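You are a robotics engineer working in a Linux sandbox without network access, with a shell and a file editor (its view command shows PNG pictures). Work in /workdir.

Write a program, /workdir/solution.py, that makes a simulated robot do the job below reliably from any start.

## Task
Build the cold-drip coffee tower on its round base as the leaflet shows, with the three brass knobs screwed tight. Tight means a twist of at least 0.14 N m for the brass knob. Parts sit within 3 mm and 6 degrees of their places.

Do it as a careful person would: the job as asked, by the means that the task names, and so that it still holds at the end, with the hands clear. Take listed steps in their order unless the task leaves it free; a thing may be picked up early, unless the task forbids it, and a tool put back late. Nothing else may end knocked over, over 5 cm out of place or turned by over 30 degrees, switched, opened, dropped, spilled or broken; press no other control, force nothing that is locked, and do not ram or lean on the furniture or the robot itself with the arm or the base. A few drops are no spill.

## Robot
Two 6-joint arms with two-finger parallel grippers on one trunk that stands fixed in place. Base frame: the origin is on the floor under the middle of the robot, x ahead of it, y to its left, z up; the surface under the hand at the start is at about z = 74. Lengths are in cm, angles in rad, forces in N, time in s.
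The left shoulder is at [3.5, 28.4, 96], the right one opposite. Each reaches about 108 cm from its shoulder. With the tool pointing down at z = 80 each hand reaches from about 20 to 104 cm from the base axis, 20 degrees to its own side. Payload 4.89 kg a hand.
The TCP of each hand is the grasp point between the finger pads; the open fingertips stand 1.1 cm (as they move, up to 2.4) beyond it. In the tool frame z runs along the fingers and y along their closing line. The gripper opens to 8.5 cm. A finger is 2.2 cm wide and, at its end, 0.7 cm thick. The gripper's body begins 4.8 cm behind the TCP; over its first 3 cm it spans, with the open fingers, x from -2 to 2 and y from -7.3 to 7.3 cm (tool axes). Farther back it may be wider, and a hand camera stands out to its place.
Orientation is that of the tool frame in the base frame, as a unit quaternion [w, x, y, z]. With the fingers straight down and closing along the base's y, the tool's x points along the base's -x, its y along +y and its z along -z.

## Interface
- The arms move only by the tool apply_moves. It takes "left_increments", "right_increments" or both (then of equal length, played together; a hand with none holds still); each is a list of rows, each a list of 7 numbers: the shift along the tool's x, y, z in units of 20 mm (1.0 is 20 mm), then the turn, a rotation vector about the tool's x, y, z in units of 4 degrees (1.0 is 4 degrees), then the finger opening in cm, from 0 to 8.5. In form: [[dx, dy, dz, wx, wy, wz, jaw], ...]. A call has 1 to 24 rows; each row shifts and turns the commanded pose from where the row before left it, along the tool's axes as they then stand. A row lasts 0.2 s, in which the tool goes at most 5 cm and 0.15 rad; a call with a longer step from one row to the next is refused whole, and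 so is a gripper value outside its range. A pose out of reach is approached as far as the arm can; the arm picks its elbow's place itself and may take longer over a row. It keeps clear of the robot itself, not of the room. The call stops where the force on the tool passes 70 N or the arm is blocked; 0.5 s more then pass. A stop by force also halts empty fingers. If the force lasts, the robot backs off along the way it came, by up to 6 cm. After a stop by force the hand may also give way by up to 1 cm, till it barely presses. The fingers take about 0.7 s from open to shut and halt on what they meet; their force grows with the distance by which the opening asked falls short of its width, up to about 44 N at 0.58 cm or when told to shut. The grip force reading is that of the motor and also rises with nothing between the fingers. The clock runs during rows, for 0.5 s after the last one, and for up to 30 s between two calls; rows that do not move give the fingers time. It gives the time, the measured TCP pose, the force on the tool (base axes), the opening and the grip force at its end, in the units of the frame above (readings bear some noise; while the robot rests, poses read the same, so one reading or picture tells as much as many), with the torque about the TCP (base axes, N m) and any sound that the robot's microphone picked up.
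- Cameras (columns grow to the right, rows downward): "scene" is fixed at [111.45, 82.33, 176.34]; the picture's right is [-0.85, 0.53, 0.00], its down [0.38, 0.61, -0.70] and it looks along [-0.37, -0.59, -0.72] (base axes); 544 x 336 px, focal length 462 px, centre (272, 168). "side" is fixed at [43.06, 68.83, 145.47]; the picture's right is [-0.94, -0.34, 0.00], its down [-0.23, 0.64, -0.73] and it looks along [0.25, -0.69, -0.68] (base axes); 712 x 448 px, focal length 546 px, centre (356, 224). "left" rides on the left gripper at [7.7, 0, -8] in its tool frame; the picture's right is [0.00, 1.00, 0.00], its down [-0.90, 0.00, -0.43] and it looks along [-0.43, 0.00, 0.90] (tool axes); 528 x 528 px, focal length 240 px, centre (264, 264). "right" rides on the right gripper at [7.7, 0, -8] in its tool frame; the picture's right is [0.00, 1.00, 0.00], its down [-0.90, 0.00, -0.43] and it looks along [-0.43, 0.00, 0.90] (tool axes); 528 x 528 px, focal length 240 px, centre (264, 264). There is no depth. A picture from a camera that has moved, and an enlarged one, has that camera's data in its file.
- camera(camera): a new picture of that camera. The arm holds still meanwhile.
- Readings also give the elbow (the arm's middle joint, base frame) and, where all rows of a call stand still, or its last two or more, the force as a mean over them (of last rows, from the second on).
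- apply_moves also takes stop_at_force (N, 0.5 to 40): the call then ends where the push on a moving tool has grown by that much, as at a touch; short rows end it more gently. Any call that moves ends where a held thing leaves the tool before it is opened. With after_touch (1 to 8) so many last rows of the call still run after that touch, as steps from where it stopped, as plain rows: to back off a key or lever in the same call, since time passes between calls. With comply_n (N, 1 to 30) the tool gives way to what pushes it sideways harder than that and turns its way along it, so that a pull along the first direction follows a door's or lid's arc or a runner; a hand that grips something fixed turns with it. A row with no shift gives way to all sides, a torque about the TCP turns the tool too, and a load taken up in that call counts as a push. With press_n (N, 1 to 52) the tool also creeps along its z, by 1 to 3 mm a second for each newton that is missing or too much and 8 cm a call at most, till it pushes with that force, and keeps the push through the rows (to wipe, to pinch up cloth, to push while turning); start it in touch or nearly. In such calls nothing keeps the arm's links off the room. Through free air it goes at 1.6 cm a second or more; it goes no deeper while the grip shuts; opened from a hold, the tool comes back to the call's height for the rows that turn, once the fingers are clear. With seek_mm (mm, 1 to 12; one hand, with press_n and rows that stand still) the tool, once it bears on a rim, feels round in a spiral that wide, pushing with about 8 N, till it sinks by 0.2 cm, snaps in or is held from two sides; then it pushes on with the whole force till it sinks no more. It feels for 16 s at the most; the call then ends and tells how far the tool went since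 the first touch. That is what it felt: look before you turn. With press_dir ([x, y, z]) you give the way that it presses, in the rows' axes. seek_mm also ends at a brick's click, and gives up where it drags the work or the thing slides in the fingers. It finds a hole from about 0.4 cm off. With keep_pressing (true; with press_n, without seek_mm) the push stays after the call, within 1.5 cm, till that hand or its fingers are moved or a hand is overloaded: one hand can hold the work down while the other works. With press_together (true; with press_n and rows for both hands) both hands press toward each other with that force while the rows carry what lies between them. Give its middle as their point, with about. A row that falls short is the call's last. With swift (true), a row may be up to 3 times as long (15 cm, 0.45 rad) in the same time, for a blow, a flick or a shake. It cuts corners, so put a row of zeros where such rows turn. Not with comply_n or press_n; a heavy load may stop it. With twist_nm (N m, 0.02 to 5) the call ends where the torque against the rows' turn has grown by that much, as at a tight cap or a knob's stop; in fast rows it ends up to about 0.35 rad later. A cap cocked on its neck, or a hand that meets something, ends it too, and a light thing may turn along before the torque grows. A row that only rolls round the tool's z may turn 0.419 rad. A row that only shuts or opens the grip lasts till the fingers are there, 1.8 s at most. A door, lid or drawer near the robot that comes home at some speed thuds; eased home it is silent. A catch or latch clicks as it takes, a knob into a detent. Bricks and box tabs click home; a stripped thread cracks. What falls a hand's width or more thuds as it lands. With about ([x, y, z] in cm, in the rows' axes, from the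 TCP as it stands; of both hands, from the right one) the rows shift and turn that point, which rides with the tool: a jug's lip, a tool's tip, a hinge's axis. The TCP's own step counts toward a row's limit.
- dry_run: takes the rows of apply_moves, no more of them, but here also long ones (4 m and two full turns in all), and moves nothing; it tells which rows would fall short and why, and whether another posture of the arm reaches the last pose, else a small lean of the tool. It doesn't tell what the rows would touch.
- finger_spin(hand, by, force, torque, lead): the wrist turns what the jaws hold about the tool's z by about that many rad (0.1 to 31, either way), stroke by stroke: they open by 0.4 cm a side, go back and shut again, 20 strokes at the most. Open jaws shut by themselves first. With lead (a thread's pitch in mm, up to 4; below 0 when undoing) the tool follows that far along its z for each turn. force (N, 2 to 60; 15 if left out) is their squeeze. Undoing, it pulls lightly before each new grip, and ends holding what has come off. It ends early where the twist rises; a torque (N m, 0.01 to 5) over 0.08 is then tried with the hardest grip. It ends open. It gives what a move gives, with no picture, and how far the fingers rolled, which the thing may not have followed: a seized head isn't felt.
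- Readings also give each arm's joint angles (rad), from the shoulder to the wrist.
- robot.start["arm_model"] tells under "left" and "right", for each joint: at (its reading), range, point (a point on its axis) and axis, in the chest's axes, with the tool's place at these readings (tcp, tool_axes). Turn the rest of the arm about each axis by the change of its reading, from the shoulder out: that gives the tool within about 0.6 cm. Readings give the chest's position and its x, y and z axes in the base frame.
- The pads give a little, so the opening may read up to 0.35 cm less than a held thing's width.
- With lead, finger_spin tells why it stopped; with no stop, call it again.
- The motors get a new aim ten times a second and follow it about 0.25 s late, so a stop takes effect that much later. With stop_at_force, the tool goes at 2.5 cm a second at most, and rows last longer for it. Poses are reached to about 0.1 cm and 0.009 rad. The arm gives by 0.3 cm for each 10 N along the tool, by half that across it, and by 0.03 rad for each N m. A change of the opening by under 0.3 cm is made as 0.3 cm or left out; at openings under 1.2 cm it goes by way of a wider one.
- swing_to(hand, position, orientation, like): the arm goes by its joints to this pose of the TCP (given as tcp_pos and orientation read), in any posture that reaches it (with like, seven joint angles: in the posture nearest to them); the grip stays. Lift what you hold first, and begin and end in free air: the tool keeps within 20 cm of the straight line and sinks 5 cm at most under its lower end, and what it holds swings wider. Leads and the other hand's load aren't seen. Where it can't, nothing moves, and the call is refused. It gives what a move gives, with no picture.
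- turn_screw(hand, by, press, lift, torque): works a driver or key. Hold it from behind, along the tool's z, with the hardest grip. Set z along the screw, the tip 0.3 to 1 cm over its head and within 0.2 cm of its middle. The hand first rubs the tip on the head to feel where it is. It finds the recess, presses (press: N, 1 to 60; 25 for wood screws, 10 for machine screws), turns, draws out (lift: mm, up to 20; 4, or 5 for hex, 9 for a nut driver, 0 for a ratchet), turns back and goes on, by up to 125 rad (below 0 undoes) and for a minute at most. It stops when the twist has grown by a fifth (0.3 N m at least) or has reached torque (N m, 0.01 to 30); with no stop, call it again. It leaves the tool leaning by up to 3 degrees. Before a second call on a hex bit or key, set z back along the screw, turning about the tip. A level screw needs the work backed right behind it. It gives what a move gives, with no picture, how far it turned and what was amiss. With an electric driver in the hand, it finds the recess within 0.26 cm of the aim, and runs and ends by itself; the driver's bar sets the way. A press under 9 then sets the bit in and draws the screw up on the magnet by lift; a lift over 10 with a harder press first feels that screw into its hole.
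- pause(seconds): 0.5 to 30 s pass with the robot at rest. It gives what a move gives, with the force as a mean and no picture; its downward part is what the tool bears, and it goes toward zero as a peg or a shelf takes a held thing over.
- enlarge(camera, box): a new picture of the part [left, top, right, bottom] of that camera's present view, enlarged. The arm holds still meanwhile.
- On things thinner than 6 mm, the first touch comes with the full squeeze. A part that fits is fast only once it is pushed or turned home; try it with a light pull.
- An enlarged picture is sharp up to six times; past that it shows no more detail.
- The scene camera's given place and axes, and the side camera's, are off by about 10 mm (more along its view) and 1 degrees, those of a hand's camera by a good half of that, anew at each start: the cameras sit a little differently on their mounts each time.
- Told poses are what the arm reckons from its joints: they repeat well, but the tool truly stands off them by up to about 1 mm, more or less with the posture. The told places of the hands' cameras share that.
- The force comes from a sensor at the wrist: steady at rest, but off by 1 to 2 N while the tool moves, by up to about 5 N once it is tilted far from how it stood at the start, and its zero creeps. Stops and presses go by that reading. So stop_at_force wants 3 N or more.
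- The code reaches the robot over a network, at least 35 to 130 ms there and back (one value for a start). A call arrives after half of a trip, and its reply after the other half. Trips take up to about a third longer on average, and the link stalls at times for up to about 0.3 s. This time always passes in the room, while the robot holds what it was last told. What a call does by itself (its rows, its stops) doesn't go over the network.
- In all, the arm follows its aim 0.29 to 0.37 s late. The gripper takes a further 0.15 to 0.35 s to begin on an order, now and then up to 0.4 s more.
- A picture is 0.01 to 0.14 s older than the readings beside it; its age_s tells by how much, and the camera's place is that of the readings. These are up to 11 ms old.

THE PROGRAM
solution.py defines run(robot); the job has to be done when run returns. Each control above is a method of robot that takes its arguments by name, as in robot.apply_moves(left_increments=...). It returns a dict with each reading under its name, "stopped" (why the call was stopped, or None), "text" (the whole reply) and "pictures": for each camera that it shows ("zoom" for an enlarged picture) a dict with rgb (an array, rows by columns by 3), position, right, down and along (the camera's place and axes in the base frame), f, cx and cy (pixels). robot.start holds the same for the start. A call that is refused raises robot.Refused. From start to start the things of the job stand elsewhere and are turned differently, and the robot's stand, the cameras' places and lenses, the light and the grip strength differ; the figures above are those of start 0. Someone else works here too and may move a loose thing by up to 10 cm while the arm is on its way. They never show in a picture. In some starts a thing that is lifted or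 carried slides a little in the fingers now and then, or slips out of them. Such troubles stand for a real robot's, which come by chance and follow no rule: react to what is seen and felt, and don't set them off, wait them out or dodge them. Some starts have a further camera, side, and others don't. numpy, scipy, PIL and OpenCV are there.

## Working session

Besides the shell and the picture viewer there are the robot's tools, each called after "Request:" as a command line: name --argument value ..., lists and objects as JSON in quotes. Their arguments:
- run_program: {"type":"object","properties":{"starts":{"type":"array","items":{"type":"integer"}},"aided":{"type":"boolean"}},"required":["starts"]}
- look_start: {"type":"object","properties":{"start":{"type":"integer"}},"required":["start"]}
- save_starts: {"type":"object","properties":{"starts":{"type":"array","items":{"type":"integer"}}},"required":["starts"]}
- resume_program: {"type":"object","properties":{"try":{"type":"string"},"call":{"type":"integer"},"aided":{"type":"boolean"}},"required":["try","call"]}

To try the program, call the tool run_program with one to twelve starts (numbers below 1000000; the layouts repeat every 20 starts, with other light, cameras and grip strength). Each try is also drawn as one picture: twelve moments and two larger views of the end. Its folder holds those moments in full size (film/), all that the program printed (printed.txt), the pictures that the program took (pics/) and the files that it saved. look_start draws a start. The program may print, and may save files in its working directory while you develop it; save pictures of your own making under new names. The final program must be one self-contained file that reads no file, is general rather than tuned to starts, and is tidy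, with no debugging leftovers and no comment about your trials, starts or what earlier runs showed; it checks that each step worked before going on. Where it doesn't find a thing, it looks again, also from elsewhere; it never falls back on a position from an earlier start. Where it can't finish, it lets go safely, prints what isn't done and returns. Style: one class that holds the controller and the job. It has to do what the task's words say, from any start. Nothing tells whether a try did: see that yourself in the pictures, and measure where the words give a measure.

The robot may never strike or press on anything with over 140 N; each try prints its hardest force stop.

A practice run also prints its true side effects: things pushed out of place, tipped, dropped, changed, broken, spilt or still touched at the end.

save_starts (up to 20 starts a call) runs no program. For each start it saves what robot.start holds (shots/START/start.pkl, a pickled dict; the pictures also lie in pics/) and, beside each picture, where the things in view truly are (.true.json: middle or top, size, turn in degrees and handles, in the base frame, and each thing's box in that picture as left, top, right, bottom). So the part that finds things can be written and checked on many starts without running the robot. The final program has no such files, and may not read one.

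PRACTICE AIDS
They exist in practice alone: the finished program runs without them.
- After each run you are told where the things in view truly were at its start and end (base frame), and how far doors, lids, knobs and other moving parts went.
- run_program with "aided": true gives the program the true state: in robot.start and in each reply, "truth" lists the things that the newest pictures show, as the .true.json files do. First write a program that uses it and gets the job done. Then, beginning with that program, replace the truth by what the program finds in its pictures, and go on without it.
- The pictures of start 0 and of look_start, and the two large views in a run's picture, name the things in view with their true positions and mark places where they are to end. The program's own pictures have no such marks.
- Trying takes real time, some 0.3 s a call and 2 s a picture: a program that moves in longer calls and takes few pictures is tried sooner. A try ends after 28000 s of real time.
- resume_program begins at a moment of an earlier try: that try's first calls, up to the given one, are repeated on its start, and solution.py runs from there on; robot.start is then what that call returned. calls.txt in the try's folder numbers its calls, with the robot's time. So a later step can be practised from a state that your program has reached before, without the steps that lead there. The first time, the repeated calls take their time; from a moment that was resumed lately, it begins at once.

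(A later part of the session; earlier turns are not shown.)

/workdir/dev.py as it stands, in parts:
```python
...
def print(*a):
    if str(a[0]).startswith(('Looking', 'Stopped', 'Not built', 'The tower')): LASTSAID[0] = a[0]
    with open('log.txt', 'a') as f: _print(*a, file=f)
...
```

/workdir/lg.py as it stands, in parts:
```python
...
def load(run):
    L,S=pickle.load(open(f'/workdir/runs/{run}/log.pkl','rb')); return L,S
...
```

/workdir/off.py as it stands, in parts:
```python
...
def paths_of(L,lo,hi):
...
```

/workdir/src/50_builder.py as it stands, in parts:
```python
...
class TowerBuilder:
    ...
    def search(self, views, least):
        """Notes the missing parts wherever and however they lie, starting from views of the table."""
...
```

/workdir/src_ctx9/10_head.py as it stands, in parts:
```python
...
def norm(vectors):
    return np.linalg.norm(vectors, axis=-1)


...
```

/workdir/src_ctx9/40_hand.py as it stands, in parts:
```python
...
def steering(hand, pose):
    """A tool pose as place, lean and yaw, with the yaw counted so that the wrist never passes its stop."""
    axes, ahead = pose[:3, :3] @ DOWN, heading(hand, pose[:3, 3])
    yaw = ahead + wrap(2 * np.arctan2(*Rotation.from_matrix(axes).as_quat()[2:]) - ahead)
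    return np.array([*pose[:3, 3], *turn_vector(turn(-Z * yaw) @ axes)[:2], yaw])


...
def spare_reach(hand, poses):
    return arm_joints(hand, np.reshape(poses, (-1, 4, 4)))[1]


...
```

```bash
cd /workdir && cat dev.py && cat build.sh && cat off.py && cat ed.py && cat sm.sh rec.sh
```

```text
# ================= development only
import pickle, time, traceback, base64, zlib
np.set_printoptions(precision=2, suppress=True, linewidth=200)
LOG = []; STATES = {}
_print = print
LASTSAID = ['']
def print(*a):
    if str(a[0]).startswith(('Looking', 'Stopped', 'Not built', 'The tower')): LASTSAID[0] = a[0]
    with open('log.txt', 'a') as f: _print(*a, file=f)
class Spy:
    def __init__(s, robot):
        s.r, s.start, s.n, s.Refused = robot, robot.start, 0, robot.Refused
        if 'left_orientation' not in s.start: s.start = pickle.loads(zlib.decompress(base64.b64decode(STATE[1])))['reading']
    def __getattr__(s, name):
        def f(**kw):
            t0 = time.time(); r = getattr(s.r, name)(**kw); s.n += 1; r['real'] = time.time() - t0
            h = kw.get('hand') or ('left' if 'left_increments' in kw else 'right')
            LOG.append(('call', s.n, name, kw, {k: v for k, v in r.items() if k != 'pictures'}))
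            extra = [l for l in r['text'].split('\n') if not any(l.startswith(p) for p in ('t:', 'left_', 'right_', 'chest', 'left joints', 'right joints'))]
            if name == 'dry_run':
                if 'every row' not in r['text']: print('   #%d DRY %s' % (s.n, r['text'][:12] + r['text'][r['text'].find('('):][:90]))
            elif name not in ('enlarge', 'camera') and (r['stopped'] or extra or name != 'apply_moves' or 'press_n' in kw):
                print('   #%d %s %s z%.2f F%s gap%.2f %s %s' % (s.n, name[:6], {k: v for k, v in kw.items() if 'incr' not in k and k != 'press_dir'}, r[h + '_tcp_pos'][2], r[h + '_ft_force'], r[h + '_finger_gap'], (r['stopped'] or '')[:18], ' | '.join(e for e in extra if 'changed by as much' not in e)[:400]))
            return r
        return f
_fit = fit
def fit(views, form, pose, prior, *a, **k):
    out = _fit(views, form, pose, prior, *a, **k)
    if QUIET[0] == 0 and views:
        name = next((n for n in SHAPES if SHAPES[n] is form), '?')
        LOG.append(('fit', [dict((x, y) for x, y in vars(v).items() if x != 'image') for v in views], name, pose, out, prior, a, k.get('frame'), [(t.name, t.pose) for t in k.get('screens', ())]))
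        d = out[0] @ inverse(pose)
        print('      fit %s %s q%.2f d%s r%s' % (name, [v.n for v in views], out[1], (out[0][:3, 3] - pose[:3, 3]) * 10, np.degrees(turn_vector(d)).round(1)))
    return out
_fs = fit_shelf
def fit_shelf(views, form, pose, screens):
    QUIET[0] += 1; out = _fs(views, form, pose, screens); QUIET[0] -= 1
    fit(views, form, out[0], FIXED, (0.1,), screens=screens); return out
_fw = fit_sideways
def fit_sideways(view, part, prior, reaches, screens):
    QUIET[0] += 1; out = _fw(view, part, prior, reaches, screens); QUIET[0] -= 1
    if reaches is REACHES:
        LOG.append(('fit', [dict((x, y) for x, y in vars(view).items() if x != 'image')], part.name, part.pose, out, prior, (), None, [(t.name, t.pose) for t in screens]))
    if reaches is REACHES or norm((out[0] - part.pose)[:2, 3]) > 0.2:
        print('      fit %s [%d] q%.2f d%s r%s' % (part.name, view.n, out[1], (out[0] - part.pose)[:3, 3] * 10, np.degrees(turn_vector(out[0] @ inverse(part.pose))).round(1)))
    return out
_fj = fit_jointly
def fit_jointly(own, side, unknowns, screens, *a):
    before = [u[0].pose for u in unknowns]; s0 = side.pose
    _fj(own, side, unknowns, screens, *a)
    for (p, prior, frame), b in zip(unknowns, before):
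        LOG.append(('fit', [dict((x, y) for x, y in vars(v).items() if x != 'image') for v in (own, side)], p.name, b, (p.pose, p.trust), prior, a, frame, [(t.name, t.pose) for t in screens if t is not p]))
    p = unknowns[0][0]
    print('      joint %s [%d, %d] q%.2f d%s r%s' % (p.name, own.n, side.n, p.trust, (p.pose - before[0])[:3, 3] * 10, np.degrees(turn_vector(p.pose @ inverse(before[0]))).round(1)), ' '.join('%.2f' % u[0].trust for u in unknowns[1:]))
QUIET = [0]; INSP = [0]; CATCH = [0]
def hush(name):
    f = getattr(TowerBuilder, name)
    def g(self, *a, **k):
        QUIET[0] += 1
        try: return f(self, *a, **k)
        finally: QUIET[0] -= 1
    setattr(TowerBuilder, name, g)
for _n in ('find_base', 'identify', 'read_layout', 'measure', 'find_tower', 'look_near'): hush(_n)
def say(p): return '%s mid%s axis%s q%.2f' % (p.name, middle_of(p).round(1), p.pose[:3, 2].round(2), p.trust)
class Dev(TowerBuilder):
    def look(self, *a, **k):
        v = TowerBuilder.look(self, *a, **k); v.n = self.robot.n
        LOG.append(('view', dict((x, y) for x, y in vars(v).items() if x != 'image')))
        return v
    def identify(self, views, grid):
        before = list(self.loose); d = TowerBuilder.identify(self, views, grid)
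        print('identify', [v.n for v in views], ' '.join('%s%s%.2f' % (p.name[:5], p.pose[:2, 3].round(1), p.trust) for p in self.loose if not any(p is q for q in before)), 'MISSING', self.missing(), ' '.join('%s%s%.2f' % (p.name[:5], p.pose[:2, 3].round(), p.trust) for p in d[:3]))
        return d
    def views_of(self, *a):
        self.lastviews = TowerBuilder.views_of(self, *a); return self.lastviews
    def look_near(self, name, place, *a):
        t = time.process_time(); p = TowerBuilder.look_near(self, name, place, *a); vs = vars(self).pop('lastviews')
        LOG.append(('fit', [dict((x, y) for x, y in vars(v).items() if x != 'image') for v in vs], p.name, p.pose, (p.pose, p.trust), None, place, None, [(t.name, t.pose) for t in self.things()]))
        print('  NEAR', place.round(1), [v.n for v in vs], say(p), 'cpu %.0f' % (time.process_time() - t)); return p
    def search(self, views, least):
        print('  SEARCH', [v.n for v in views], self.missing()); self.save(); before = list(self.loose)
        if time.time() - T0 > LIMIT: raise SystemError('last')
        TowerBuilder.search(self, views, least); print('  FOUND', [say(p) for p in without(self.loose, *before)])
    def calibrate(self, hand, *a):
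        b = TowerBuilder.calibrate(self, hand, *a); print('calib', hand, b.pose[:3, 3], '%.2f' % b.trust); return b
    def relocate(self, part):
        self.save(); print('  RELOCATE at', self.robot.n, say(part)); ok = TowerBuilder.relocate(self, part)
        if not ok: print('  NO WAY')
        return ok
    def plan_drag(self, part):
        p = TowerBuilder.plan_drag(self, part)
        if p: print('  DRAG', p.hand, '%.1f' % p.grade, np.degrees(steering(p.hand, p.tool)[3:]).round(), p.shift)
        return p
    def pick(self, p, *a):
        s = steering(p.hand, p.part.pose @ p.grip); e = steering(p.hand, p.goal @ p.grip)
        print('== %s #%d t%.0f cpu%.0f %s grade %.1f pick %s lean %s yaw %.0f goal %s axis %s lean %s yaw %.0f' % (p.part.name, self.robot.n, self.reading['t'], time.process_time(), p.hand, p.grade, s[:3].round(1), np.degrees(s[3:5]).round(), np.degrees(s[5]), p.goal[:3, 3].round(1), p.goal[:3, 2].round(1), np.degrees(e[3:5]).round(), np.degrees(e[5])))
        TowerBuilder.pick(self, p, *a)
    def inspect(self):
        INSP[0] = 1
        try: TowerBuilder.inspect(self)
        finally: INSP[0] = 0
    def check(self, hand, part, step):
        CATCH[0] *= INSP[0]; TowerBuilder.check(self, hand, part, step); e = inverse(seat_on(self.tower, step)) @ part.pose
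        print('   %s %s q%.2f mm%s lean %.1f' % ('inspect' if INSP[0] else 'CHECK', part.name, part.trust, e[:3, 3] * 10, np.degrees(lean_of(e))), '' if step.number in self.tower else 'REJECTED')
    def take_stock(self):
        self.save(); print('STOCK at', self.robot.n, LASTSAID[0])
        for c in ('scene',): self.robot.camera(camera=c)
        if any(w in LASTSAID[0] for w in HALT):
            for c in ('left', 'right'): self.robot.camera(camera=c)
            raise SystemError('halt ' + LASTSAID[0])
        TowerBuilder.take_stock(self)
    def measure(self, hand, step, widely):
        p = self.held[hand]; before = p.in_tool
        TowerBuilder.measure(self, hand, step, widely)
        d = p.in_tool @ inverse(before); c = (tip_length(self.gap(hand)) - HOLDS[p.name].depth) * Z
        shift, r = (carry(d, c) - c) * 10, np.degrees(turn_vector(d))
        print('    %s hand %s q%.2f mm%s r%s' % ('SLID' if norm(shift) > 2.5 or norm(r) > 2 else '    ', p.name, p.trust, shift.round(1), r.round(1)))
    def find_tower(self):
        b = self.tower[0].pose; TowerBuilder.find_tower(self); print('tower moved', (self.tower[0].pose - b)[:3, 3])
    def save(self):
        STATES[self.robot.n] = pickle.dumps({k: slim(v) for k, v in vars(self).items() if k not in ('robot', 'lastviews', 'reading', 'find_base')} | {'reading': {k: v for k, v in self.reading.items() if k != 'pictures'}})
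    def advance(self, step):
        self.save()
        if step.number > LAST or time.time() - T0 > LIMIT: raise SystemError('last')
        TowerBuilder.advance(self, step)
    def travel(self, hand, goal, *a):
        p = self.held[hand]; n = self.steps_left()[0].number if self.tower and self.steps_left() else 0
        if p and n in DROPS and STEPS[n].name == p.name: self.share = DROPS.pop(n)
        TowerBuilder.travel(self, hand, goal, *a)
    def play(self, hand, poses, **o):
        if 'share' in vars(self):
            share = vars(self).pop('share'); rows = rows_through([*poses, poses[-1]], 0.0); k = int(share * len(rows)); p = self.held[hand]
            rows += [[0] * 7 for _ in range(max(k + 8 - len(rows), 0))]
            for r in rows[k:k + 3]: r[6] = min(HOLDS[p.name].width + 0.6, 8.5)
            print('FORCED DROP', p.name, 'row', k, 'of', len(rows), poses[min(k, len(poses) - 1)][:3, 3].round())
            for i in range(0, len(rows), 24): self.reading = self.robot.apply_moves(**{hand + '_increments': rows[i:i + 24]})
            self.aim[hand] = self.tool(hand); self.held[hand] = None
            raise RuntimeError(f"the {p.name} slipped out of the fingers")
        return TowerBuilder.play(self, hand, poses, **o)
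    def feel_down(self, hand, *a):
        ok = TowerBuilder.feel_down(self, hand, *a); step = self.steps_left()[0]
        if self.held[hand] and self.held[hand].name == step.name and self.over_tower((self.tool(hand) @ self.held[hand].in_tool)[:3, 3]):
            h = self.over_seat(hand, step); print('      over seat %.2f' % h, 'CAUGHT ' + step.name if not ok and h > step.home else '')
            CATCH[0] += not ok and h > step.home
            if CATCH[0] > 16: raise SystemError('too many catches')
        return ok
    def set_jaw(self, hand, o):
        TowerBuilder.set_jaw(self, hand, o)
        if o == 0: print('      gap %.2f F%s' % (self.gap(hand), self.reading[hand + '_ft_force']))
    def let_go(self, hand, part):
        if self.held[hand] and part.name == self.steps_left()[0].name: print('      release over seat %.2f' % self.over_seat(hand, self.steps_left()[0]))
        TowerBuilder.let_go(self, hand, part)
def slim(v):
    if isinstance(v, dict): return {k: slim(x) for k, x in v.items()}
    if isinstance(v, np.ndarray) and v.size > 9999: return v.astype(bool)
    if isinstance(v, list): return [slim(x) for x in v]
    if isinstance(v, Record) and hasattr(v, 'form'): return Record(**{**vars(v), 'form': None})
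    return v
HALT = (); STATE = None; LAST = 99; DROPS = {}; T0 = time.time(); LIMIT = 5400
def RESUME(b): pass
def SETUP(b): pass
def revive(b):
    if isinstance(b.tower, list):
        b.tower = dict(enumerate(b.tower)); vars(b).pop('lost', None); b.failed_grips = []; b.wary = False; old = True
    else: old = False
    b.clutter = None if b.clutter is None else b.clutter.astype(np.float32)
    for p in b.things() + [p for p in b.held.values() if p]: p.form = SHAPES[p.name]
    for part in b.loose if old else (): b.clutter[norm((b.whole_table() - middle_of(part))[..., :2]) < spread_of(part) + 1] = bool(part.form.sockets)
MANY = {}
def run(robot):
    global STATE, LAST
    if MANY: *STATE, LAST = MANY[min(MANY, key=lambda k: norm(np.subtract(k, [*robot.start['left_tcp_pos'], *robot.start['right_tcp_pos']])))]
    b = Dev(Spy(robot)); t = time.time()
    try:
        SETUP(b)
        if STATE:
            n, blob = STATE; b.robot.n = n
            vars(b).update(pickle.loads(zlib.decompress(base64.b64decode(blob)))); revive(b)
            b.find_base = lambda: None
            RESUME(b)
        b.run()
    except SystemError as e: print('ended:', e); _print('ended:', e)
    except Exception: print(traceback.format_exc()); _print(traceback.format_exc()[-150:])
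    print('calls', b.robot.n, 'real %.0f s' % (time.time() - t), 'cpu %.0f' % time.process_time())
    pickle.dump((LOG, STATES), open('log.pkl', 'wb'))
#!/bin/bash
cd /workdir; cat src/[0-9]*.py "$@" > solution.py; python3 -m py_compile solution.py && echo built
from lg import *
import lg, dv
exec(open('/workdir/src/50_builder.py').read(), vars(dv))
from dv import *
def state(run,n=None):
    L,S=load(run); n=max(S) if n is None else n
    b=TowerBuilder.__new__(TowerBuilder); vars(b).update(pickle.loads(S[n]))
    old=isinstance(b.tower,list)
    if old: b.tower=dict(enumerate(b.tower)); b.failed_grips=[]; b.wary=False
    for p in b.things()+getattr(b,'lost',[])+[p for p in b.held.values() if p]: p.form=SHAPES[p.name]
    if getattr(b,'clutter',None) is not None: b.clutter=b.clutter.astype(np.float32)
    for part in b.loose if old else (): b.clutter[norm((b.whole_table() - middle_of(part))[..., :2]) < spread_of(part) + 1] = bool(part.form.sockets)
    return b,L
def getviews(run,L,ns,b):
    V=views(run,L); out=[]
    for n in ns:
        v=view_of(run,V[n]); v.pose=v.told@b.mount[v.hand]; v.table=b.table_tint[v.hand]; out.append(v)
    return out
def say(p): return '%s mid%s axis%s q%.2f' % (p.name, middle_of(p).round(1), p.pose[:3, 2].round(2), p.trust)
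def sayplan(p):
    if not p: return None
    s = steering(p.hand, p.part.pose @ p.grip); e = steering(p.hand, p.goal @ p.grip)
    return '%s %s grade %.1f grip z%.1f tilt %.0f pick %s lean %s yaw %.0f goal %s axis %s lean %s yaw %.0f' % (p.part.name, p.hand, p.grade, p.grip[2,3], np.degrees(np.arccos(-p.grip[2,2])), s[:3].round(1), np.degrees(s[3:5]).round(), np.degrees(s[5]), p.goal[:3, 3].round(1), p.goal[:3, 2].round(1), np.degrees(e[3:5]).round(), np.degrees(e[5]))
def tool_of(r,h):
    w,*v=r[h+'_orientation']; return pose_of(r[h+'_tcp_pos'],Rotation.from_quat([*v,w]).as_matrix())
def paths_of(L,lo,hi):
    last=None
    for e in L:
        if e[0]=='call' and 'left_orientation' in e[4]:
            if last and lo<=e[1]<=hi and e[2]=='apply_moves':
                h='left' if 'left_increments' in e[3] else 'right'; P=[tool_of(last,h)]
                for r in e[3][h+'_increments']: P.append(P[-1]@pose_of(2*np.array(r[:3]),turn(np.radians(4*np.array(r[3:6])))))
                yield e[1],h,np.array(P),e[4]
            last=e[4]
def sub(p,pairs):
    s=open(p).read()
    for a,b in pairs:
        assert a in s,a
        s=s.replace(a,b)
    open(p,'w').write(s)
#!/bin/bash
# summary of a run's logs
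for d in /workdir/runs/$1_start*; do echo "--- $(basename $d): $(grep -ac CHECK $d/log.txt) checks; dry $(grep -ac DRY $d/log.txt); caught: $(grep -ao 'CAUGHT.*' $d/log.txt | cut -c8- | uniq -c | tr -s ' \n' ' ') $(grep -a ^calls $d/log.txt)"; grep -a "^Looking\|^Stopped\|^Not built\|Error\|^ended\|REJECTED" $d/log.txt | uniq | cut -c1-150 | head -${2:-12}; done
#!/bin/bash
# recoveries in a run: from each trouble to the next CHECK
awk '/^FORCED|^Looking/{on=1} on&&/FORCED|NEAR|FOUND|RELOC|DRAG|NO WAY|^Looking|^Stopped|REJECTED|CHECK|^==|CAUGHT|SLID/{print} /tower moved/&&!/0\. 0\. 0\./{print} /CHECK/&&!/REJ/{on=0}' /workdir/runs/$1/log.txt | sed 's/ cpu[ 0-9]*/ /; s/  */ /g; s/-0\. /0 /g; s/\. / /g; s/\.\]/]/g; s/\[ /[/g' | cut -c1-150 | head -${2:-40}
```

```bash
cd /workdir && cat src/35_strays.py && sed -n 1,160p src/20_shapes.py
```

```text
# ---------------------------------------------------------------- finding what has fallen

FREE = (0.6, 0.6, 0.6, 0.15, 0.15, 0.15)        # a prior for fit


def on_plan(view, points, grid, z):
    """The columns and rows at which points show in a plan view."""
    eye = view.pose[:3, 3]
    hits = eye + (points - eye) * ((eye[2] - z) / np.maximum(eye[2] - points[..., 2], 1.0))[..., None]
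    return ((hits - grid[0, 0])[..., 1::-1] / CELL).astype(np.float32)


def fill_outline(image, cells, value):
    return cv2.fillConvexPoly(image, cv2.convexHull(np.round(cells).astype(np.int32)), value)


def leads(views, form, grid, clutter, things, count):
    """Places on the table, away from known things and clutter, that have a part's colour or its round outline."""
    z, total, seen = TABLE + min(form.radius, form.height / 2), 0.0, 0.0
    for view in views:
        colours, inside = plan_view(view, grid, z)
        for thing in things:
            if thing.form.tint.any():
                fill_outline(inside, on_plan(view, body_of(thing), grid, z), 0.0)
        inside = cv2.erode(inside, np.ones((5, 5), np.uint8))
        total, seen = total + inside * likeness(form, colours), seen + inside
    tinted = ring_mean((1 - 0.8 * clutter) * total / (seen + 0.5), 0, max(form.height / 3, form.radius))
    circles = likely_places(views, form, grid, TABLE, 20) if form.radius > 1.5 or form.dome else ()
    rounded = [place for place in circles
               if all(norm((place - middle_of(thing))[:2]) > min(spread_of(thing), 3) for thing in things)]
    places = []
    for place in chain(*zip_longest(peaks(tinted, grid, count, max(form.height / 2, form.radius) + 2), rounded)):
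        if place is not None and all(norm(place - other) > 3 for other in places):
            places.append(place)
    return [place + TABLE * Z for place in places[:count]]


def attitudes(name):
    """Axes in which a part may lie, so close together that one of them is near enough for a fit."""
    form = SHAPES[name]
    step = min(1.4 / max(form.height, form.radius), 0.3)
    quarter = int(np.pi / 2 / step) + 1
    leans = np.linspace(0, np.pi, 2 * quarter + 1)[:quarter + 1 if name in EITHER_WAY_UP else None]
    return [turn(Z * yaw) @ turn(Y * lean) for lean in ((0, np.pi / 2) if form.dome else leans)
            for yaw in socket_angles(int(2 * np.pi * np.sin(lean) / step) + (5 if form.squares else 1))]


def match_map(view, planes, form, pose, grid, z):
    """How well a part's outline and colour suit a plan view, with the part's middle on each of its cells."""
    points, along = outline(form, carry(inverse(pose), view.pose[:3, 3]))
    cells = on_plan(view, carry(pose, points), grid, z)
    angles = 2 * bearing((on_plan(view, carry(pose, points + 0.1 * along), grid, z) - cells).T)
    cells -= on_plan(view, carry(pose, form.height / 2 * Z), grid, z)
    size = int(np.abs(cells).max()) + 2
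    kernels = np.zeros((3, 2 * size + 1, 2 * size + 1), np.float32)
    for kernel, wave in zip(kernels, (np.cos(angles), np.sin(angles))):
        np.add.at(kernel, tuple(np.round(cells + size).astype(int).T[::-1]), -wave / len(points))
    kernels[2] /= fill_outline(kernels[2], cells + size, 1.0).sum()
    cosine, sine, colour = (cv2.filter2D(plane, -1, kernel, borderType=cv2.BORDER_CONSTANT)
                            for plane, kernel in zip(planes, kernels))
    return np.maximum(cosine + sine, 0) * (0.4 + colour)


def likely_poses(views, name, place):
    """Poses in which a part may lie near a place or a little above it, the likeliest first."""
    form, z, found, plans = SHAPES[name], place[2] + 1.5, [], []
    span = 4.0 + max(form.height, form.radius) / 8
    middles, grid = (level_grid(place[:2], (span + rim,) * 2) for rim in (0, max(form.height / 2, form.radius) + 3))
    for view in views:
        colours, inside = plan_view(view, grid, z)
        edges = cv2.GaussianBlur(edge_field(colours) * inside[..., None], (0, 0), 0.6)
        plans.append([*cv2.split(edges), (likeness(form, colours) * inside).astype(np.float32)])
    for axes in attitudes(name):
        pose = resting(form, axes, place)
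        middle = carry(pose, form.height / 2 * Z)
        spots = np.vstack([middles + (middle[2] + lift) * Z for lift in np.arange(0, 3.6, 0.5)])
        score = sum(cv2.remap(match_map(view, planes, form, pose, grid, z), on_plan(view, spots, grid, z), None,
                              cv2.INTER_LINEAR) for view, planes in zip(views, plans))
        found.append((score.max(), shifted(pose, spots.reshape(-1, 3)[score.argmax()] - middle)))
    return [pose for _, pose in sorted(found, key=lambda match: -match[0])]


def overlaps(part, things):
    """Whether a part would be inside the table or one of things."""
    body = body_of(part)
    return body[:, 2].min() < TABLE - 0.5 or any(
        depth_in(thing.form, carry(inverse(thing.pose), body)).max() > min(0.5, 0.5 * thing.form.radius)
        or part.form.glass and thing.form.glass and norm(middle_of(part) - middle_of(thing)) < 4 for thing in things)


def tint_share(views, part):
    """How much a part, in any pose, shows its own colour (0 to 1)."""
    points = middle_of(part) + 0.7 * (body_of(part) - middle_of(part))
    return np.mean([likeness(part.form, np.median(sample(view, points[None])[0][0], 0) - view.table) for view in views])


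def open_share(views, part, things):
    """How much of a part's outline is not hidden from views (0 to 1)."""
    shown, whole = (sum(len(seen_edges(view, part.form, part.pose, screens)[0]) for view in views)
                    for screens in (things, ()))
    return shown / max(whole, 1)


def settled(views, part, things):
    """A part that is near the table made to lie on it, squarely if the views agree."""
    axes, place = part.pose[:3, :3], np.append(middle_of(part)[:2], TABLE)
    if body_of(part)[:, 2].min() > TABLE + 0.4:
        return part
    up = max((*axes.T, *-axes.T), key=lambda axis: axis[2])
    askew, square = (part_at(part.name, *fit(views, part.form, resting(part.form, lie, place), TURNED_ON_TABLE,
                                             (0.3, 0.2, 0.15, 0.1), screens=things))
                     for lie in (axes, turn(np.arccos(min(up[2], 1)) * unit(np.cross(up, Z))) @ axes))
    return square if square.trust > 0.93 * askew.trust else askew


def refined(views, name, pose, things):
    """A part fitted to views from a rough pose; with no trust if it would be inside something, and with less if
    nothing known would bear it."""
    form = SHAPES[name]
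    pose = fit(views, form, pose, FREE, (0.6, 0.45, 0.3), screens=things)[0]
    if form.sockets:
        pose = pose @ upright(0 * Z, socket_yaw(views, form, pose)[0])
    part = settled(views, part_at(name, *fit(views, form, pose, FREE, (0.3, 0.2, 0.15, 0.1), screens=things)), things)
    part.trust *= np.sqrt(0.4 + 0.6 * tint_share(views, part)) * min(open_share(views, part, things) / 0.6, 1)
    borne = form.sockets or overlaps(part_at(name, shifted(part.pose, -0.9 * Z)), things)
    part.trust *= 0.0 if overlaps(part, things) else 1.0 if borne else 0.75
    return part


def support_over(views, part, rival, things):
    """How well views show those edges of a part that it would not have in a rival pose."""
    found = []
    for view in views:
        points, _, _, weights = edge_equations(view, part.form, part.pose, 0.12, things)
        apart = cdist(points, seen_edges(view, rival.form, rival.pose, things)[0]).min(1, initial=1.0)
        found.extend(weights[apart > 0.25])
    return sum(found) / (len(found) + 5)


def openness(views, part):
    """How much less tinted views show a glass part in its mouth than next to it, where they look through two walls."""
    out, steps = radial(socket_angles(48)), [0.0]
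    rim = (part.form.bores[0][0] + 0.15) * out + part.form.height * Z
    for view in views:
        sight = unit(carry(inverse(part.pose), view.pose[:3, 3]) - rim)
        facing = np.sum(out * sight, 1)
        across = 0.45 * unit(out - facing[:, None] * sight)
        within, beside = sample(view, carry(part.pose, [rim - across, rim + across]))[0]
        steps.extend((within - beside)[facing * sight[:, 2] > 0.2, 1:].sum(1))
    return np.median(steps)


def stray_near(views, name, place, things):
    """The best fit of a part, in any pose, near a place."""
    tried, fits = [], [part_at(name, pose_of(place), 0.0)]
    for pose in likely_poses(views, name, place)[:300]:
        ends = carry(pose, [-2 * Z, (SHAPES[name].height + 2) * Z])
        if len(tried) < 10 and all(norm(ends - other).max() > 1.5 for other in tried):
            if not overlaps(part_at(name, pose), things):
                tried.append(ends)
                fits.append(refined(views, name, pose, things))
    best = surest(fits)
    rival = refined(views, name, end_for_end(best), things)
    if best.form.glass:
        lead = openness(views, rival) - openness(views, best)
    else:
        lead = support_over(views, rival, best, things) - support_over(views, best, rival, things)
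    if rival.trust > (0.7 if best.form.glass else 0.8) * best.trust and lead > 0:
        best.pose = rival.pose
    if name in EITHER_WAY_UP and best.pose[2, 2] < 0:
        best.pose = end_for_end(best)
    best.trust = min(best.trust, 1.3 * own_share(views, best, things, things))
    return best

# ---------------------------------------------------------------- the parts

SOCKET_RADIUS = 6.2     # of the circle on which the square sockets lie
SOCKET_HALF = 0.64
EDGE_STEP = 0.2         # between the points that sample an edge


def circle_edge(radius, z):
    angles = np.linspace(0, 2 * np.pi, int(np.clip(2 * np.pi * radius / EDGE_STEP, 16, 120)), False)
    return np.hstack([radius * radial(angles) + z * Z, radial(angles + np.pi / 2)])


def straight_edge(start, end):
    count = int(np.clip(norm(end - start) / EDGE_STEP, 3, 30))
    points = start + np.linspace(0, 1, count + 2)[1:-1, None] * (end - start)
    return np.hstack([points, np.tile(unit(end - start), (count, 1))])


def square_corners(half, middle, yaw=0.0):
    return middle + half * np.sqrt(2) * radial(yaw + np.pi / 4 + np.arange(4) * np.pi / 2)


def square_edge(half, middle, yaw=0.0):
    corners = square_corners(half, middle, yaw)
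    return np.vstack([straight_edge(corners[i - 1], corners[i]) for i in range(4)])


def socket_angles(count):
    return np.arange(count) * 2 * np.pi / count


def shape(rounds=(), squares=(), bores=(), cones=(), sockets=0, dome=0.0, glass=False, tint=(0, 0, 0)):
    """A part made of round and square pieces and bores, each (radius or half width, from z, to z).

    A cone also has its radius at the top. tint is how the part differs from the table in brightness,
    redness and yellowness. The result has the part's edges, and points all over it as its body.
    """
    flanks = [(*piece, piece[0]) for piece in rounds] + list(cones)
    height = max(piece[2] for piece in (*flanks, *squares))
    circles = {circle for low, bottom, top, high in flanks for circle in ((low, bottom), (high, top))}
    edges = [circle_edge(*circle) for circle in sorted(circles)] + [circle_edge(r, top) for r, _, top in bores]
    for half, bottom, top in squares:
        edges += [square_edge(half, bottom * Z), square_edge(half, top * Z)]
        edges += [straight_edge(c + bottom * Z, c + top * Z) for c in square_corners(half, 0 * Z)]
    edges += [square_edge(SOCKET_HALF, SOCKET_RADIUS * radial(a) + height * Z, a) for a in socket_angles(sockets)]
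    radius = max([piece[0] for piece in rounds] + [piece[0] * np.sqrt(2) for piece in squares])
    edges = np.vstack(edges)
    rings = [r * radial(socket_angles(12)) + z * Z for r, bottom, top in rounds for z in np.arange(bottom, top, 1.5)]
    body = np.vstack([edges[::4, :3], *rings, np.linspace(0, height + dome, 12)[:, None] * Z])
    return Record(rounds=rounds, squares=squares, bores=bores, flanks=flanks, sockets=sockets, dome=dome,
                  glass=glass, edges=edges, body=body, height=height + dome, radius=radius, tint=np.array(tint))


WOOD, GLASS, BRASS = (-0.6, 0.45, 0.05), (-0.05, -0.17, -0.2), (-0.3, 0.06, 0.55)
SHAPES = {
    "base": shape([(8.8, 0, 2.4)], bores=[(2.97, 2.0, 2.4)], sockets=3, tint=WOOD),
    "coaster": shape([(2.91, 0, 1.2)], tint=(0.0, 0.1, 0.08)),
    "carafe": shape([(2.89, 0, 7.3)], bores=[(2.58, 0.4, 7.3)], glass=True, tint=GLASS),
    "funnel": shape([(2.5, 0, 0.8), (2.86, 0.8, 1.85)], tint=(-0.8, -0.25, -0.5)),
    "long post": shape(squares=[(0.6, 0, 1.1), (0.97, 1.1, 13.62), (0.6, 13.62, 14.6)], tint=WOOD),
    "middle shelf": shape([(7.97, 0, 1.38)], bores=[(2.37, 0, 1.38)], sockets=6, tint=WOOD),
    "brew cylinder": shape([(2.29, 0, 8.5), (2.9, 3.55, 4.1)], bores=[(1.99, 0.4, 8.5)], glass=True, tint=GLASS),
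    "basket": shape([(1.9, 0.2, 5.6), (2.5, 5.6, 6.7)], bores=[(1.85, 5.4, 6.7)], tint=(0.2, -0.28, -0.55)),
    "shower disk": shape([(1.74, 0, 0.75), (2.5, 0.75, 1.58)], tint=(0.5, -0.2, -0.38)),
    "short post": shape([(0.3, 11.6, 13.05)], [(0.6, 0, 1.1), (0.97, 1.1, 10.6), (0.6, 10.6, 11.55)], tint=WOOD),
    "top shelf": shape([(7.97, 0, 1.38)], bores=[(2.37, 0, 1.38)], sockets=3, tint=WOOD),
    "knob": shape([(1.03, 0, 1.28), (0.31, 0, 0.5)], dome=1.03, tint=BRASS),
    "flask": shape([(2.29, 0, 2.15), (2.89, 2.15, 10.0)], bores=[(2.57, 2.4, 10.0), (0.44, 0.4, 3.97)],
                   cones=[(0.89, 0.4, 3.92, 0.89)], glass=True, tint=GLASS),
    "valve stem": shape([(0.39, 0.6, 10.8), (0.59, 10.8, 12.7)], cones=[(0.1, 0, 0.6, 0.39), (0.59, 12.7, 13.2, 0.42)],
                        tint=BRASS),
    "flask lid": shape([(2.49, 0, 0.8), (2.87, 0.8, 1.85)], bores=[(0.69, 0, 1.85)], tint=WOOD),
    "rack": shape(squares=[(5.55, 0, 3.0)]),
}
RACK = [(name, (u, v, 1.9)) for name, v in (("long post", -3), ("short post", 3)) for u in (-6, 0, 6)]
RACK.append(("valve stem", (10.4, 0, 0.7)))
RACK_BLOCKS = (-3.75, 6.6)      # where along the rack the two blocks lie that stand for its body
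EITHER_WAY_UP = ("coaster", "long post", "middle shelf", "top shelf")


def part_at(name, pose, trust=1.0):
    return Record(name=name, form=SHAPES[name], pose=pose, trust=trust)


def middle_of(part):
    return carry(part.pose, part.form.height / 2 * Z)


def body_of(part):
    return carry(part.pose, part.form.body)


def spread_of(part):
    """How far a part extends from its middle, seen from above."""
    return norm((body_of(part) - middle_of(part))[:, :2]).max()


def gap_between(part, other):
    return cdist(body_of(part), body_of(other)).min()


def surest(sightings):
    return max(sightings, key=lambda part: part.trust)


def end_for_end(part):
    """The pose of a part turned over about the middle of its longest piece."""
    _, bottom, top = max((*part.form.rounds, *part.form.squares), key=lambda piece: piece[2] - piece[1])
    return part.pose @ pose_of((bottom + top) * Z, turn(np.pi * X))


def resting(form, axes, place):
    """The pose in which a part with these axes has its middle over a place and its lowest point level with it."""
    return pose_of(place - np.append(form.height / 2 * axes[:2, 2], (form.body @ axes[2]).min()), axes)


def depth_in(form, points):
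    """How deep points, in the part's frame, lie inside it; negative outside."""
    z, round_r, square_r = points[..., 2], norm(points[..., :2]), np.abs(points[..., :2]).max(-1)
    depth = np.full(z.shape, -np.inf)
    for pieces, r in ((form.rounds, round_r), (form.squares, square_r)):
        for size, bottom, top in pieces:
            depth = np.maximum(depth, np.minimum(size - r, np.minimum(z - bottom, top - z)))
    if form.dome:
        depth = np.maximum(depth, form.dome - norm(points - (form.height - form.dome) * Z))
    for size, bottom, _ in form.bores:
        depth = np.minimum(depth, np.maximum(round_r - size, bottom - z if bottom else -np.inf))
    return depth


def outline(form, eye):
    """The edges (points and directions) that an eye sees of a part, all in the part's frame."""
    edges = [form.edges]
    for low, bottom, top, high in form.flanks:
        if norm(eye[:2]) > 1.1 * low:
            for side in radial(bearing(eye) + np.array([-1, 1]) * np.arccos(low / norm(eye[:2]))):
                edges.append(straight_edge(low * side + bottom * Z, high * side + top * Z))
    if form.dome:
        middle = (form.height - form.dome) * Z
        sight = unit(eye - middle)
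        across = unit(np.cross(Z, sight))
        axes = np.array([across, np.cross(sight, across), sight])
        arc = circle_edge(form.dome, 0)
        arc = arc[arc[:, 1] > 0]
        edges.append(np.hstack([arc[:, :3] @ axes + middle, arc[:, 3:] @ axes]))
    edges = np.vstack(edges)
    if not form.glass:
        edges = edges[depth_in(form, sight_lines(edges[:, :3], eye)).max(1) < 0.01]
    return edges[:, :3], edges[:, 3:]


def sight_lines(points, eye):
    distances = np.concatenate([np.geomspace(0.06, 3, 16), np.arange(3.8, 24, 0.8)])
    return points[:, None] + np.minimum(distances, norm(eye - points)[:, None])[..., None] * unit(eye - points)[:, None]
```

```bash
cd /workdir && cp -r src src_ctx10 && for n in knob; do grep -ah "fit knob \[" runs/02[89]_start*/log.txt runs/030_start*/log.txt | grep -ao 'q[0-9.]*' | sort | uniq -c | tr -s ' \n' ' '; done; echo; python3 - <<'E'
import re,glob,collections,numpy as np
G=collections.defaultdict(list);Q=collections.defaultdict(list);S=collections.defaultdict(list)
for f in glob.glob('/workdir/runs/02[7-9]_start*/log.txt')+glob.glob('/workdir/runs/030_start*/log.txt'):
    name=None
    for l in open(f,errors='ignore'):
        m=re.match(r'== (.*) #',l)
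        if m: name=m.group(1)
        m=re.match(r'\s+gap ([\d.]+)',l)
        if m: G[name].append(float(m.group(1)))
        m=re.match(r'\s+fit (.*) \[\d+\] q([\d.]+)',l)
        if m: Q[m.group(1)].append(float(m.group(2)))
        m=re.match(r'\s+SLID hand (.*) q([\d.]+) mm\[(.*)\] r\[(.*)\]',l)
        if m: S[m.group(1)].append((round(np.linalg.norm(np.fromstring(m.group(3),sep=' '))),round(np.linalg.norm(np.fromstring(m.group(4),sep=' ')))))
for n in G: print(n,len(G[n]),np.sort(G[n])[[0,1,2,len(G[n])//2,-3,-2,-1]],'q',np.sort(Q[n])[[0,1,2,3,4,5,len(Q[n])//2]], sorted(S[n],key=lambda x:-x[1])[:6])
E
```

```text
 1 q0.01 1 q0.62 1 q0.63 1 q0.81 1 q0.82 1 q0.85 2 q0.86 3 q0.87 3 q0.88 9 q0.89 21 q0.90 36 q0.91 36 q0.92 22 q0.93 28 q0.94 12 q0.95 3 q0.96 
coaster 36 [5.68 5.68 5.68 5.77 5.81 5.81 5.81] q [0.62 0.66 0.71 0.71 0.73 0.73 0.8 ] [(3, 0)]
carafe 40 [5.62 5.63 5.63 5.75 5.81 5.81 5.81] q [0.04 0.05 0.06 0.55 0.55 0.57 0.69] [(3, 1), (3, 0), (3, 0)]
funnel 37 [5.59 5.6  5.6  5.74 5.81 5.81 5.81] q [0.01 0.02 0.06 0.59 0.59 0.61 0.88] [(1, 2)]
long post 105 [1.2  1.2  1.2  2.   2.01 2.01 2.01] q [0.24 0.45 0.5  0.51 0.53 0.63 0.95] [(10, 7), (15, 3), (2, 2), (3, 1), (14, 1), (5, 1)]
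middle shelf 35 [5.79 5.79 5.8  5.83 5.85 5.85 5.85] q [0.92 0.92 0.92 0.92 0.93 0.93 0.95] [(5, 4), (1, 3), (4, 1)]
brew cylinder 31 [4.52 4.55 4.55 4.59 4.6  4.61 4.61] q [0.45 0.48 0.48 0.48 0.5  0.51 0.6 ] [(4, 1), (3, 0), (3, 0), (3, 0), (3, 0), (3, 0)]
basket 35 [4.79 4.83 4.83 4.93 4.99 5.   5.02] q [0.72 0.82 0.83 0.84 0.85 0.85 0.88] [(16, 0)]
shower disk 33 [4.87 4.88 4.89 4.96 5.02 5.02 5.02] q [0.85 0.92 0.93 0.93 0.93 0.93 0.94] [(3, 0), (4, 0)]
short post 97 [1.98 1.98 1.98 2.   2.01 2.01 2.01] q [0.81 0.82 0.83 0.83 0.83 0.83 0.93] [(3, 1), (3, 0), (3, 0), (5, 0), (3, 0), (3, 0)]
top shelf 34 [5.77 5.79 5.79 5.83 5.85 5.85 5.85] q [0.9  0.9  0.91 0.91 0.92 0.92 0.95] [(0, 5), (3, 3)]
knob 120 [2.03 2.03 2.03 2.07 2.09 2.09 2.24] q [0.01 0.56 0.62 0.63 0.75 0.8  0.92] [(8, 22), (1, 20), (4, 15), (3, 14), (0, 13), (1, 8)]
flask 29 [5.67 5.68 5.68 5.76 5.81 5.81 5.81] q [0.04 0.1  0.46 0.47 0.48 0.49 0.57] [(3, 1), (3, 0), (3, 0)]
valve stem 29 [1.15 1.15 1.15 1.16 1.2  1.2  1.21] q [0.26 0.77 0.77 0.79 0.79 0.79 0.85] [(2, 4), (1, 4), (2, 4), (1, 3), (3, 3), (1, 2)]
flask lid 26 [5.59 5.59 5.6  5.76 5.8  5.81 5.81] q [0.76 0.8  0.8  0.82 0.82 0.83 0.91] [(4, 2), (1, 2), (1, 2), (0, 2), (5, 0)]
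```

```bash
cd /workdir && grep -a "fit knob \[.*q0.[0-7]" runs/02[0-9]_start*/log.txt runs/030_start*/log.txt | cut -c1-140; grep -a "SLID hand" runs/02[0-9]_start*/log.txt runs/030_start*/log.txt | python3 -c "
import sys,re,numpy as np
for l in sys.stdin:
    m=re.search(r'mm\[(.*)\] r\[(.*)\]',l)
    if np.linalg.norm(np.fromstring(m.group(2),sep=' '))>6: print(re.sub(' +',' ',l.strip()))
"; grep -a "gap 1.2[01]" -B8 runs/02[7-9]_start*/log.txt runs/030_start*/log.txt | grep -a "== long" | cut -c1-200
```

```text
runs/025_start317/log.txt:      fit knob [494] q0.57 d[ 0.03 -0.33  0.01] r[ 0.  -0.  -0.2]
runs/025_start317/log.txt:      fit knob [497] q0.54 d[-1.09 -0.07 -0.07] r[0. 0. 0.]
runs/025_start317/log.txt:      fit knob [776] q0.58 d[-0.89  0.13 -0.13] r[-0.  -0.  -0.1]
runs/025_start317/log.txt:      fit knob [969] q0.58 d[-0.91 -0.06  0.  ] r[ 0.  -0.  -0.3]
runs/026_start402/log.txt:      fit knob [523] q0.03 d[ 0.04 -0.35 -0.  ] r[-0. -0. -0.]
runs/026_start403/log.txt:      fit knob [431] q0.01 d[0.17 0.14 0.  ] r[ 0. -0.  0.]
runs/027_start408/log.txt:      fit knob [734] q0.56 d[-0.26  0.2  -0.  ] r[ 0.  0. -0.]
runs/027_start408/log.txt:      fit knob [737] q0.75 d[0.68 0.08 0.  ] r[-0.  -0.   0.2]
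runs/029_start425/log.txt:      fit knob [490] q0.01 d[0.06 0.03 0.  ] r[-0.  0. -0.]
runs/030_start431/log.txt:      fit knob [920] q0.62 d[ 3.28  5.39 -0.  ] r[-0. -0. -0.]
runs/030_start431/log.txt:      fit knob [923] q0.63 d[-0.28  0.49 -0.  ] r[-0. -0. -0.]
runs/024_start307/log.txt: SLID hand middle shelf q0.75 mm[-0.8 1.4 -0.8] r[ 0.2 7.4 -0.3]
runs/025_start313/log.txt: SLID hand flask lid q0.89 mm[-0.4 -0.3 1. ] r[ 0. -9. 0.]
runs/025_start315/log.txt: SLID hand knob q0.78 mm[ 2. 0.4 -2.5] r[ 0. 12.3 0. ]
runs/025_start315/log.txt: SLID hand knob q0.86 mm[3.7 0.1 2.9] r[ 0. -20.6 0. ]
runs/026_start404/log.txt: SLID hand knob q0.84 mm[ 2.2 0.1 -3.2] r[-0. -8. 0.]
runs/027_start408/log.txt: SLID hand knob q0.84 mm[ 0.4 -0.1 -1.7] r[ 0. 6.3 -0. ]
runs/027_start411/log.txt: SLID hand long post q0.45 mm[ -0.9 -0.1 -10.3] r[-0. 7.3 -0. ]
runs/029_start417/log.txt: SLID hand knob q0.78 mm[-2.4 0.4 -1.8] r[ 0. -14.4 -0. ]
runs/029_start417/log.txt: SLID hand knob q0.84 mm[ 3. 0.5 -1.8] r[ 0. 15.3 0. ]
runs/029_start426/log.txt: SLID hand knob q0.84 mm[ 0.2 0.2 -0.4] r[-0. 12.7 -0. ]
runs/030_start431/log.txt: SLID hand knob q0.84 mm[-0.4 0.6 -0.3] r[-0. -7.7 -0. ]
runs/030_start431/log.txt: SLID hand knob q0.50 mm[-6.5 -0.1 -4.4] r[ 0. -22.3 0. ]
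runs/030_start431/log.txt: SLID hand knob q0.60 mm[0.8 0. 0.7] r[ -0. -19.7 -0. ]
runs/029_start421/log.txt-== long post #246 t338 cpu33 left grade 16.1 pick [56.6 27.2 89. ] lean [0. 0.] yaw -12 goal [64.6  4.1 75.3] axis [-0.  0.  1.] lean [ 0. -0.] yaw -73
runs/029_start421/log.txt-== long post #591 t1177 cpu868 left grade 16.5 pick [55.2 21.4 88.9] lean [ 1. -1.] yaw -14 goal [64.6  4.  75.2] axis [-0.  0.  1.] lean [ 0. -0.] yaw -74
runs/029_start421/log.txt-== long post #767 t1558 cpu1192 left grade 16.7 pick [55.3 21.5 89.1] lean [-0. -0.] yaw -103 goal [72.5 -3.3 75.1] axis [-0.  0.  1.] lean [-0. -0.] yaw -13
```

```bash
cd /workdir && ./rec.sh 030_start431 60
```

```text
Looking again: the basket slipped out of the fingers.
 NEAR [57.2 -17 74 ] [336, 340, 344] basket mid[57.4 -16.8 77.4] axis[0 0 -1] q0.75 
 FOUND ['basket mid[57.4 -16.8 77.4] axis[0 0 -1] q0.75']
 RELOCATE at 344 basket mid[57.4 -16.8 77.4] axis[0 0 -1] q0.75
== basket #346 t539 right grade 5.9 pick [58.6 -16.8 76.1] lean [0 60] yaw 0 goal [85 -49.5 75.8] axis [1 0 0.3] lean [0 -46] yaw 0
Looking again: the basket slipped out of the fingers.
 NEAR [68.2 -16.5 74 ] [395, 399, 403] basket mid[68.2 -16.3 76.3] axis[-0.97 -0.22 0.13] q0.75 
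 FOUND ['basket mid[68.2 -16.3 76.3] axis[-0.97 -0.22 0.13] q0.75']
 RELOCATE at 403 basket mid[68.2 -16.3 76.3] axis[-0.97 -0.22 0.13] q0.75
== basket #405 t639 right grade 9.3 pick [64.5 -17.2 77.2] lean [0 -51] yaw 13 goal [58.8 -19.8 74.3] axis [0 0 1] lean [0 32] yaw 20
 NEAR [58.8 -19.8 74.3] [430, 434, 438] basket mid[58.7 -19.9 77.3] axis[0 0 1] q0.70 
== basket #440 t710 right grade 16.4 pick [58.7 -19.9 80.9] lean [0 -0] yaw -20 goal [68.8 -0.3 89.8] axis [0 0 1] lean [0 0] yaw 24
 CHECK basket q0.79 mm[0.51 -1.3 -0.21] lean 0.0 
Looking again: the knob slipped out of the fingers.
 NEAR [58.8 11.2 74 ] [780, 784, 788] knob mid[58.7 11.1 75 ] axis[-0.62 -0.79 0 ] q0.78 
 FOUND ['knob mid[58.7 11.1 75 ] axis[-0.62 -0.79 0 ] q0.78']
 RELOCATE at 788 knob mid[58.7 11.1 75 ] axis[-0.62 -0.79 0 ] q0.78
 DRAG left 20.3 [0 -14 -20] [-6.17 -7.87 0 ]
 NEAR [52.5 3.2 74 ] [801, 805, 809] knob mid[57.1 7.3 77.3] axis[-0.99 -0.1 0.03] q0.15 
Looking again: the knob did not stay where it was put.
 NEAR [58.5 10.5 74 ] [840, 844, 848] knob mid[58.3 10.4 75.2] axis[0 0 1] q0.40 
 NEAR [97.2 -56.3 74 ] [856, 860] knob mid[98.9 -60.2 75 ] axis[-0.89 0.45 0 ] q0.15 
 NEAR [89.5 54.7 74 ] [866, 870, 874] knob mid[90 54.5 75 ] axis[-0.99 0.14 0 ] q0.15 
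 NEAR [68.7 -0.2 101.2] [882, 886, 890] knob mid[74.4 1.3 102.2] axis[-0.09 1 0.01] q0.16 
 NEAR [68.8 -0.2 90.2] [895, 899, 903] knob mid[70.3 -7.5 91.1] axis[-0.89 -0.45 0 ] q0.29 
 NEAR [68.7 -0.2 76.3] [907, 911, 915] knob mid[77 -2.6 78.4] axis[-0.98 -0.18 0.01] q0.25 
 FOUND ['knob mid[58.3 10.4 75.2] axis[0 0 1] q0.40']
== knob #917 t1634 left grade 14.8 pick [58.3 10.4 76.7] lean [0 -0] yaw -40 goal [74.9 0.2 101.2] axis [0 0 1] lean [0 -0] yaw -77
 SLID hand knob q0.50 mm[-6.5 -0.1 -4.4] r[0 -22.3 0 ]
 SLID hand knob q0.60 mm[0.8 0 0.7] r[0 -19.7 0 ]
 SLID hand knob q0.66 mm[3.1 -0.3 3.1] r[0 1.2 0 ]
 SLID hand knob q0.61 mm[-0.7 0 0.1] r[0 -2.1 0 ]
Looking again: the left arm fell short of its goal.
Looking again: the left arm was stopped on its way.
Looking again: the left arm was stopped on its way.
Looking again: the left arm was stopped on its way.
 NEAR [58.6 11 74 ] [1390, 1394, 1398] knob mid[58.4 11.2 75 ] axis[-0.75 -0.66 0 ] q0.78 
```

```bash
cd /workdir && cat > t120.py <<'E'
from off import *
L,S=load('030_start431')
for n,h,P,r in paths_of(L,925,1000):
    print(n,h,len(P),np.degrees(steering(h,P[-1])[3:]).round(),P[-1][:3,3].round(1),'got',np.round(r[h+'_tcp_pos'],1),'spare %.1f'%spare_reach(h,P[-1])[0],np.round(r[h+'_joint angles'],2),(r['stopped'] or '')[:30], 'oor' if 'out of reach' in r['text'] else '')
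    if n>965: break
E
python3 t120.py; grep -a DRY runs/030_start431/log.txt | cut -c1-160 | head -5
```

```text
925 left 2 [  0.   0. -40.] [58.7 10.9 76.7] got [58.7 10.9 76.7] spare 31.6 [ 0.31  0.61  0.    1.83  2.44  1.57 -0.38]  
926 left 4 [ -0.   0. -40.] [58.7 10.9 80.7] got [58.6 11.  80.7] spare 31.1 [ 0.31  0.54  0.    1.81  2.35  1.57 -0.38]  
928 left 25 [  0.   0. -77.] [ 70.5  -2.1 112.5] got [ 70.4  -2.  112.7] spare 3.3 [ 0.42  0.74  0.    0.6   1.34  1.56 -0.91]  
929 left 5 [ -0.  -1. -77.] [ 75.    0.2 107. ] got [ 75.    0.3 106.9] spare 3.9 [ 0.38  0.81  0.    0.62  1.43  1.57 -0.96]  
932 left 6 [  0.  22. -74.] [ 75.    0.3 105.5] got [ 74.9   0.3 106. ] spare -2.6 [ 0.43  1.1   0.    0.06  1.    1.76 -0.87]  oor
935 left 4 [  0.  22. -75.] [ 75.    0.2 105.6] got [ 74.8   0.3 105.9] spare -2.6 [ 0.44  1.08  0.    0.1   1.03  1.76 -0.87]  oor
938 left 4 [  0.  22. -75.] [ 75.    0.2 105.6] got [ 74.8   0.5 105.8] spare -2.6 [ 0.44  1.11  0.    0.04  0.99  1.77 -0.87]  oor
941 left 3 [  0.  22. -75.] [ 75.    0.3 105.6] got [ 74.7   0.4 105.8] spare -2.6 [ 0.44  1.11  0.    0.04  0.98  1.78 -0.86]  oor
942 left 4 [  0.  22. -75.] [ 75.    0.3 105.2] got [ 74.7   0.4 105.7] spare -2.4 [ 0.44  1.11  0.    0.05  0.99  1.79 -0.86]  oor
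943 left 18 [  1.  16. -75.] [ 74.7   0.4 104.8] got [ 74.7   0.4 104.8] spare 0.4 [ 0.44  1.05  0.    0.19  1.07  1.79 -0.86]  
946 left 3 [  1.  16. -75.] [ 74.7   0.4 105.2] got [ 74.7   0.4 105.2] spare 0.1 [ 0.44  1.07  0.    0.14  1.04  1.79 -0.86]  
949 left 6 [ -0.  41. -73.] [ 75.4  -0.8 105.3] got [ 74.6   0.4 105.2] spare -9.2 [ 0.44  1.12  0.    0.05  0.98  1.79 -0.85]  oor
952 left 6 [ -0.  41. -73.] [ 75.4  -0.8 105.3] got [ 74.6   0.4 105.2] spare -9.1 [ 0.45  1.12  0.    0.03  0.98  1.8  -0.85]  oor
955 left 6 [ -0.  41. -73.] [ 75.3  -0.8 105.2] got [ 74.5   0.4 105.2] spare -9.0 [ 0.45  1.12  0.    0.05  0.98  1.8  -0.85]  oor
958 left 6 [ -0.  41. -73.] [ 75.3  -0.8 105.2] got [ 74.5   0.5 105. ] spare -9.0 [ 0.45  1.1   0.    0.08  1.    1.81 -0.84]  oor
959 left 6 [ -0.  41. -73.] [ 75.3  -0.8 104.8] got [ 74.5   0.5 105.1] spare -8.8 [ 0.45  1.1   0.    0.08  1.    1.81 -0.84]  oor
960 left 18 [  1.  17. -75.] [ 74.5   0.5 104.2] got [ 74.4   0.5 104.3] spare 0.5 [ 0.45  1.05  0.    0.21  1.07  1.81 -0.84]  
961 left 3 [  1.  17. -75.] [ 74.4   0.5 104.9] got [ 74.4   0.5 104.8] spare 0.2 [ 0.45  1.08  0.    0.14  1.03  1.81 -0.84]  
964 left 7 [  0.  43. -73.] [ 75.3  -0.8 105.2] got [ 74.4   0.5 104.8] spare -9.6 [ 0.45  1.12  0.    0.06  0.98  1.82 -0.84]  oor
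967 left 7 [  0.  43. -73.] [ 75.3  -0.8 105.2] got [ 74.3   0.5 104.7] spare -9.5 [ 0.45  1.12  0.    0.06  0.98  1.82 -0.84]  oor
   #1359 DRY left hand wo(row 3: joint 3 at its end (1 is at the shoulder); short by 1.7 cm and 0.017 rad; no clear
```

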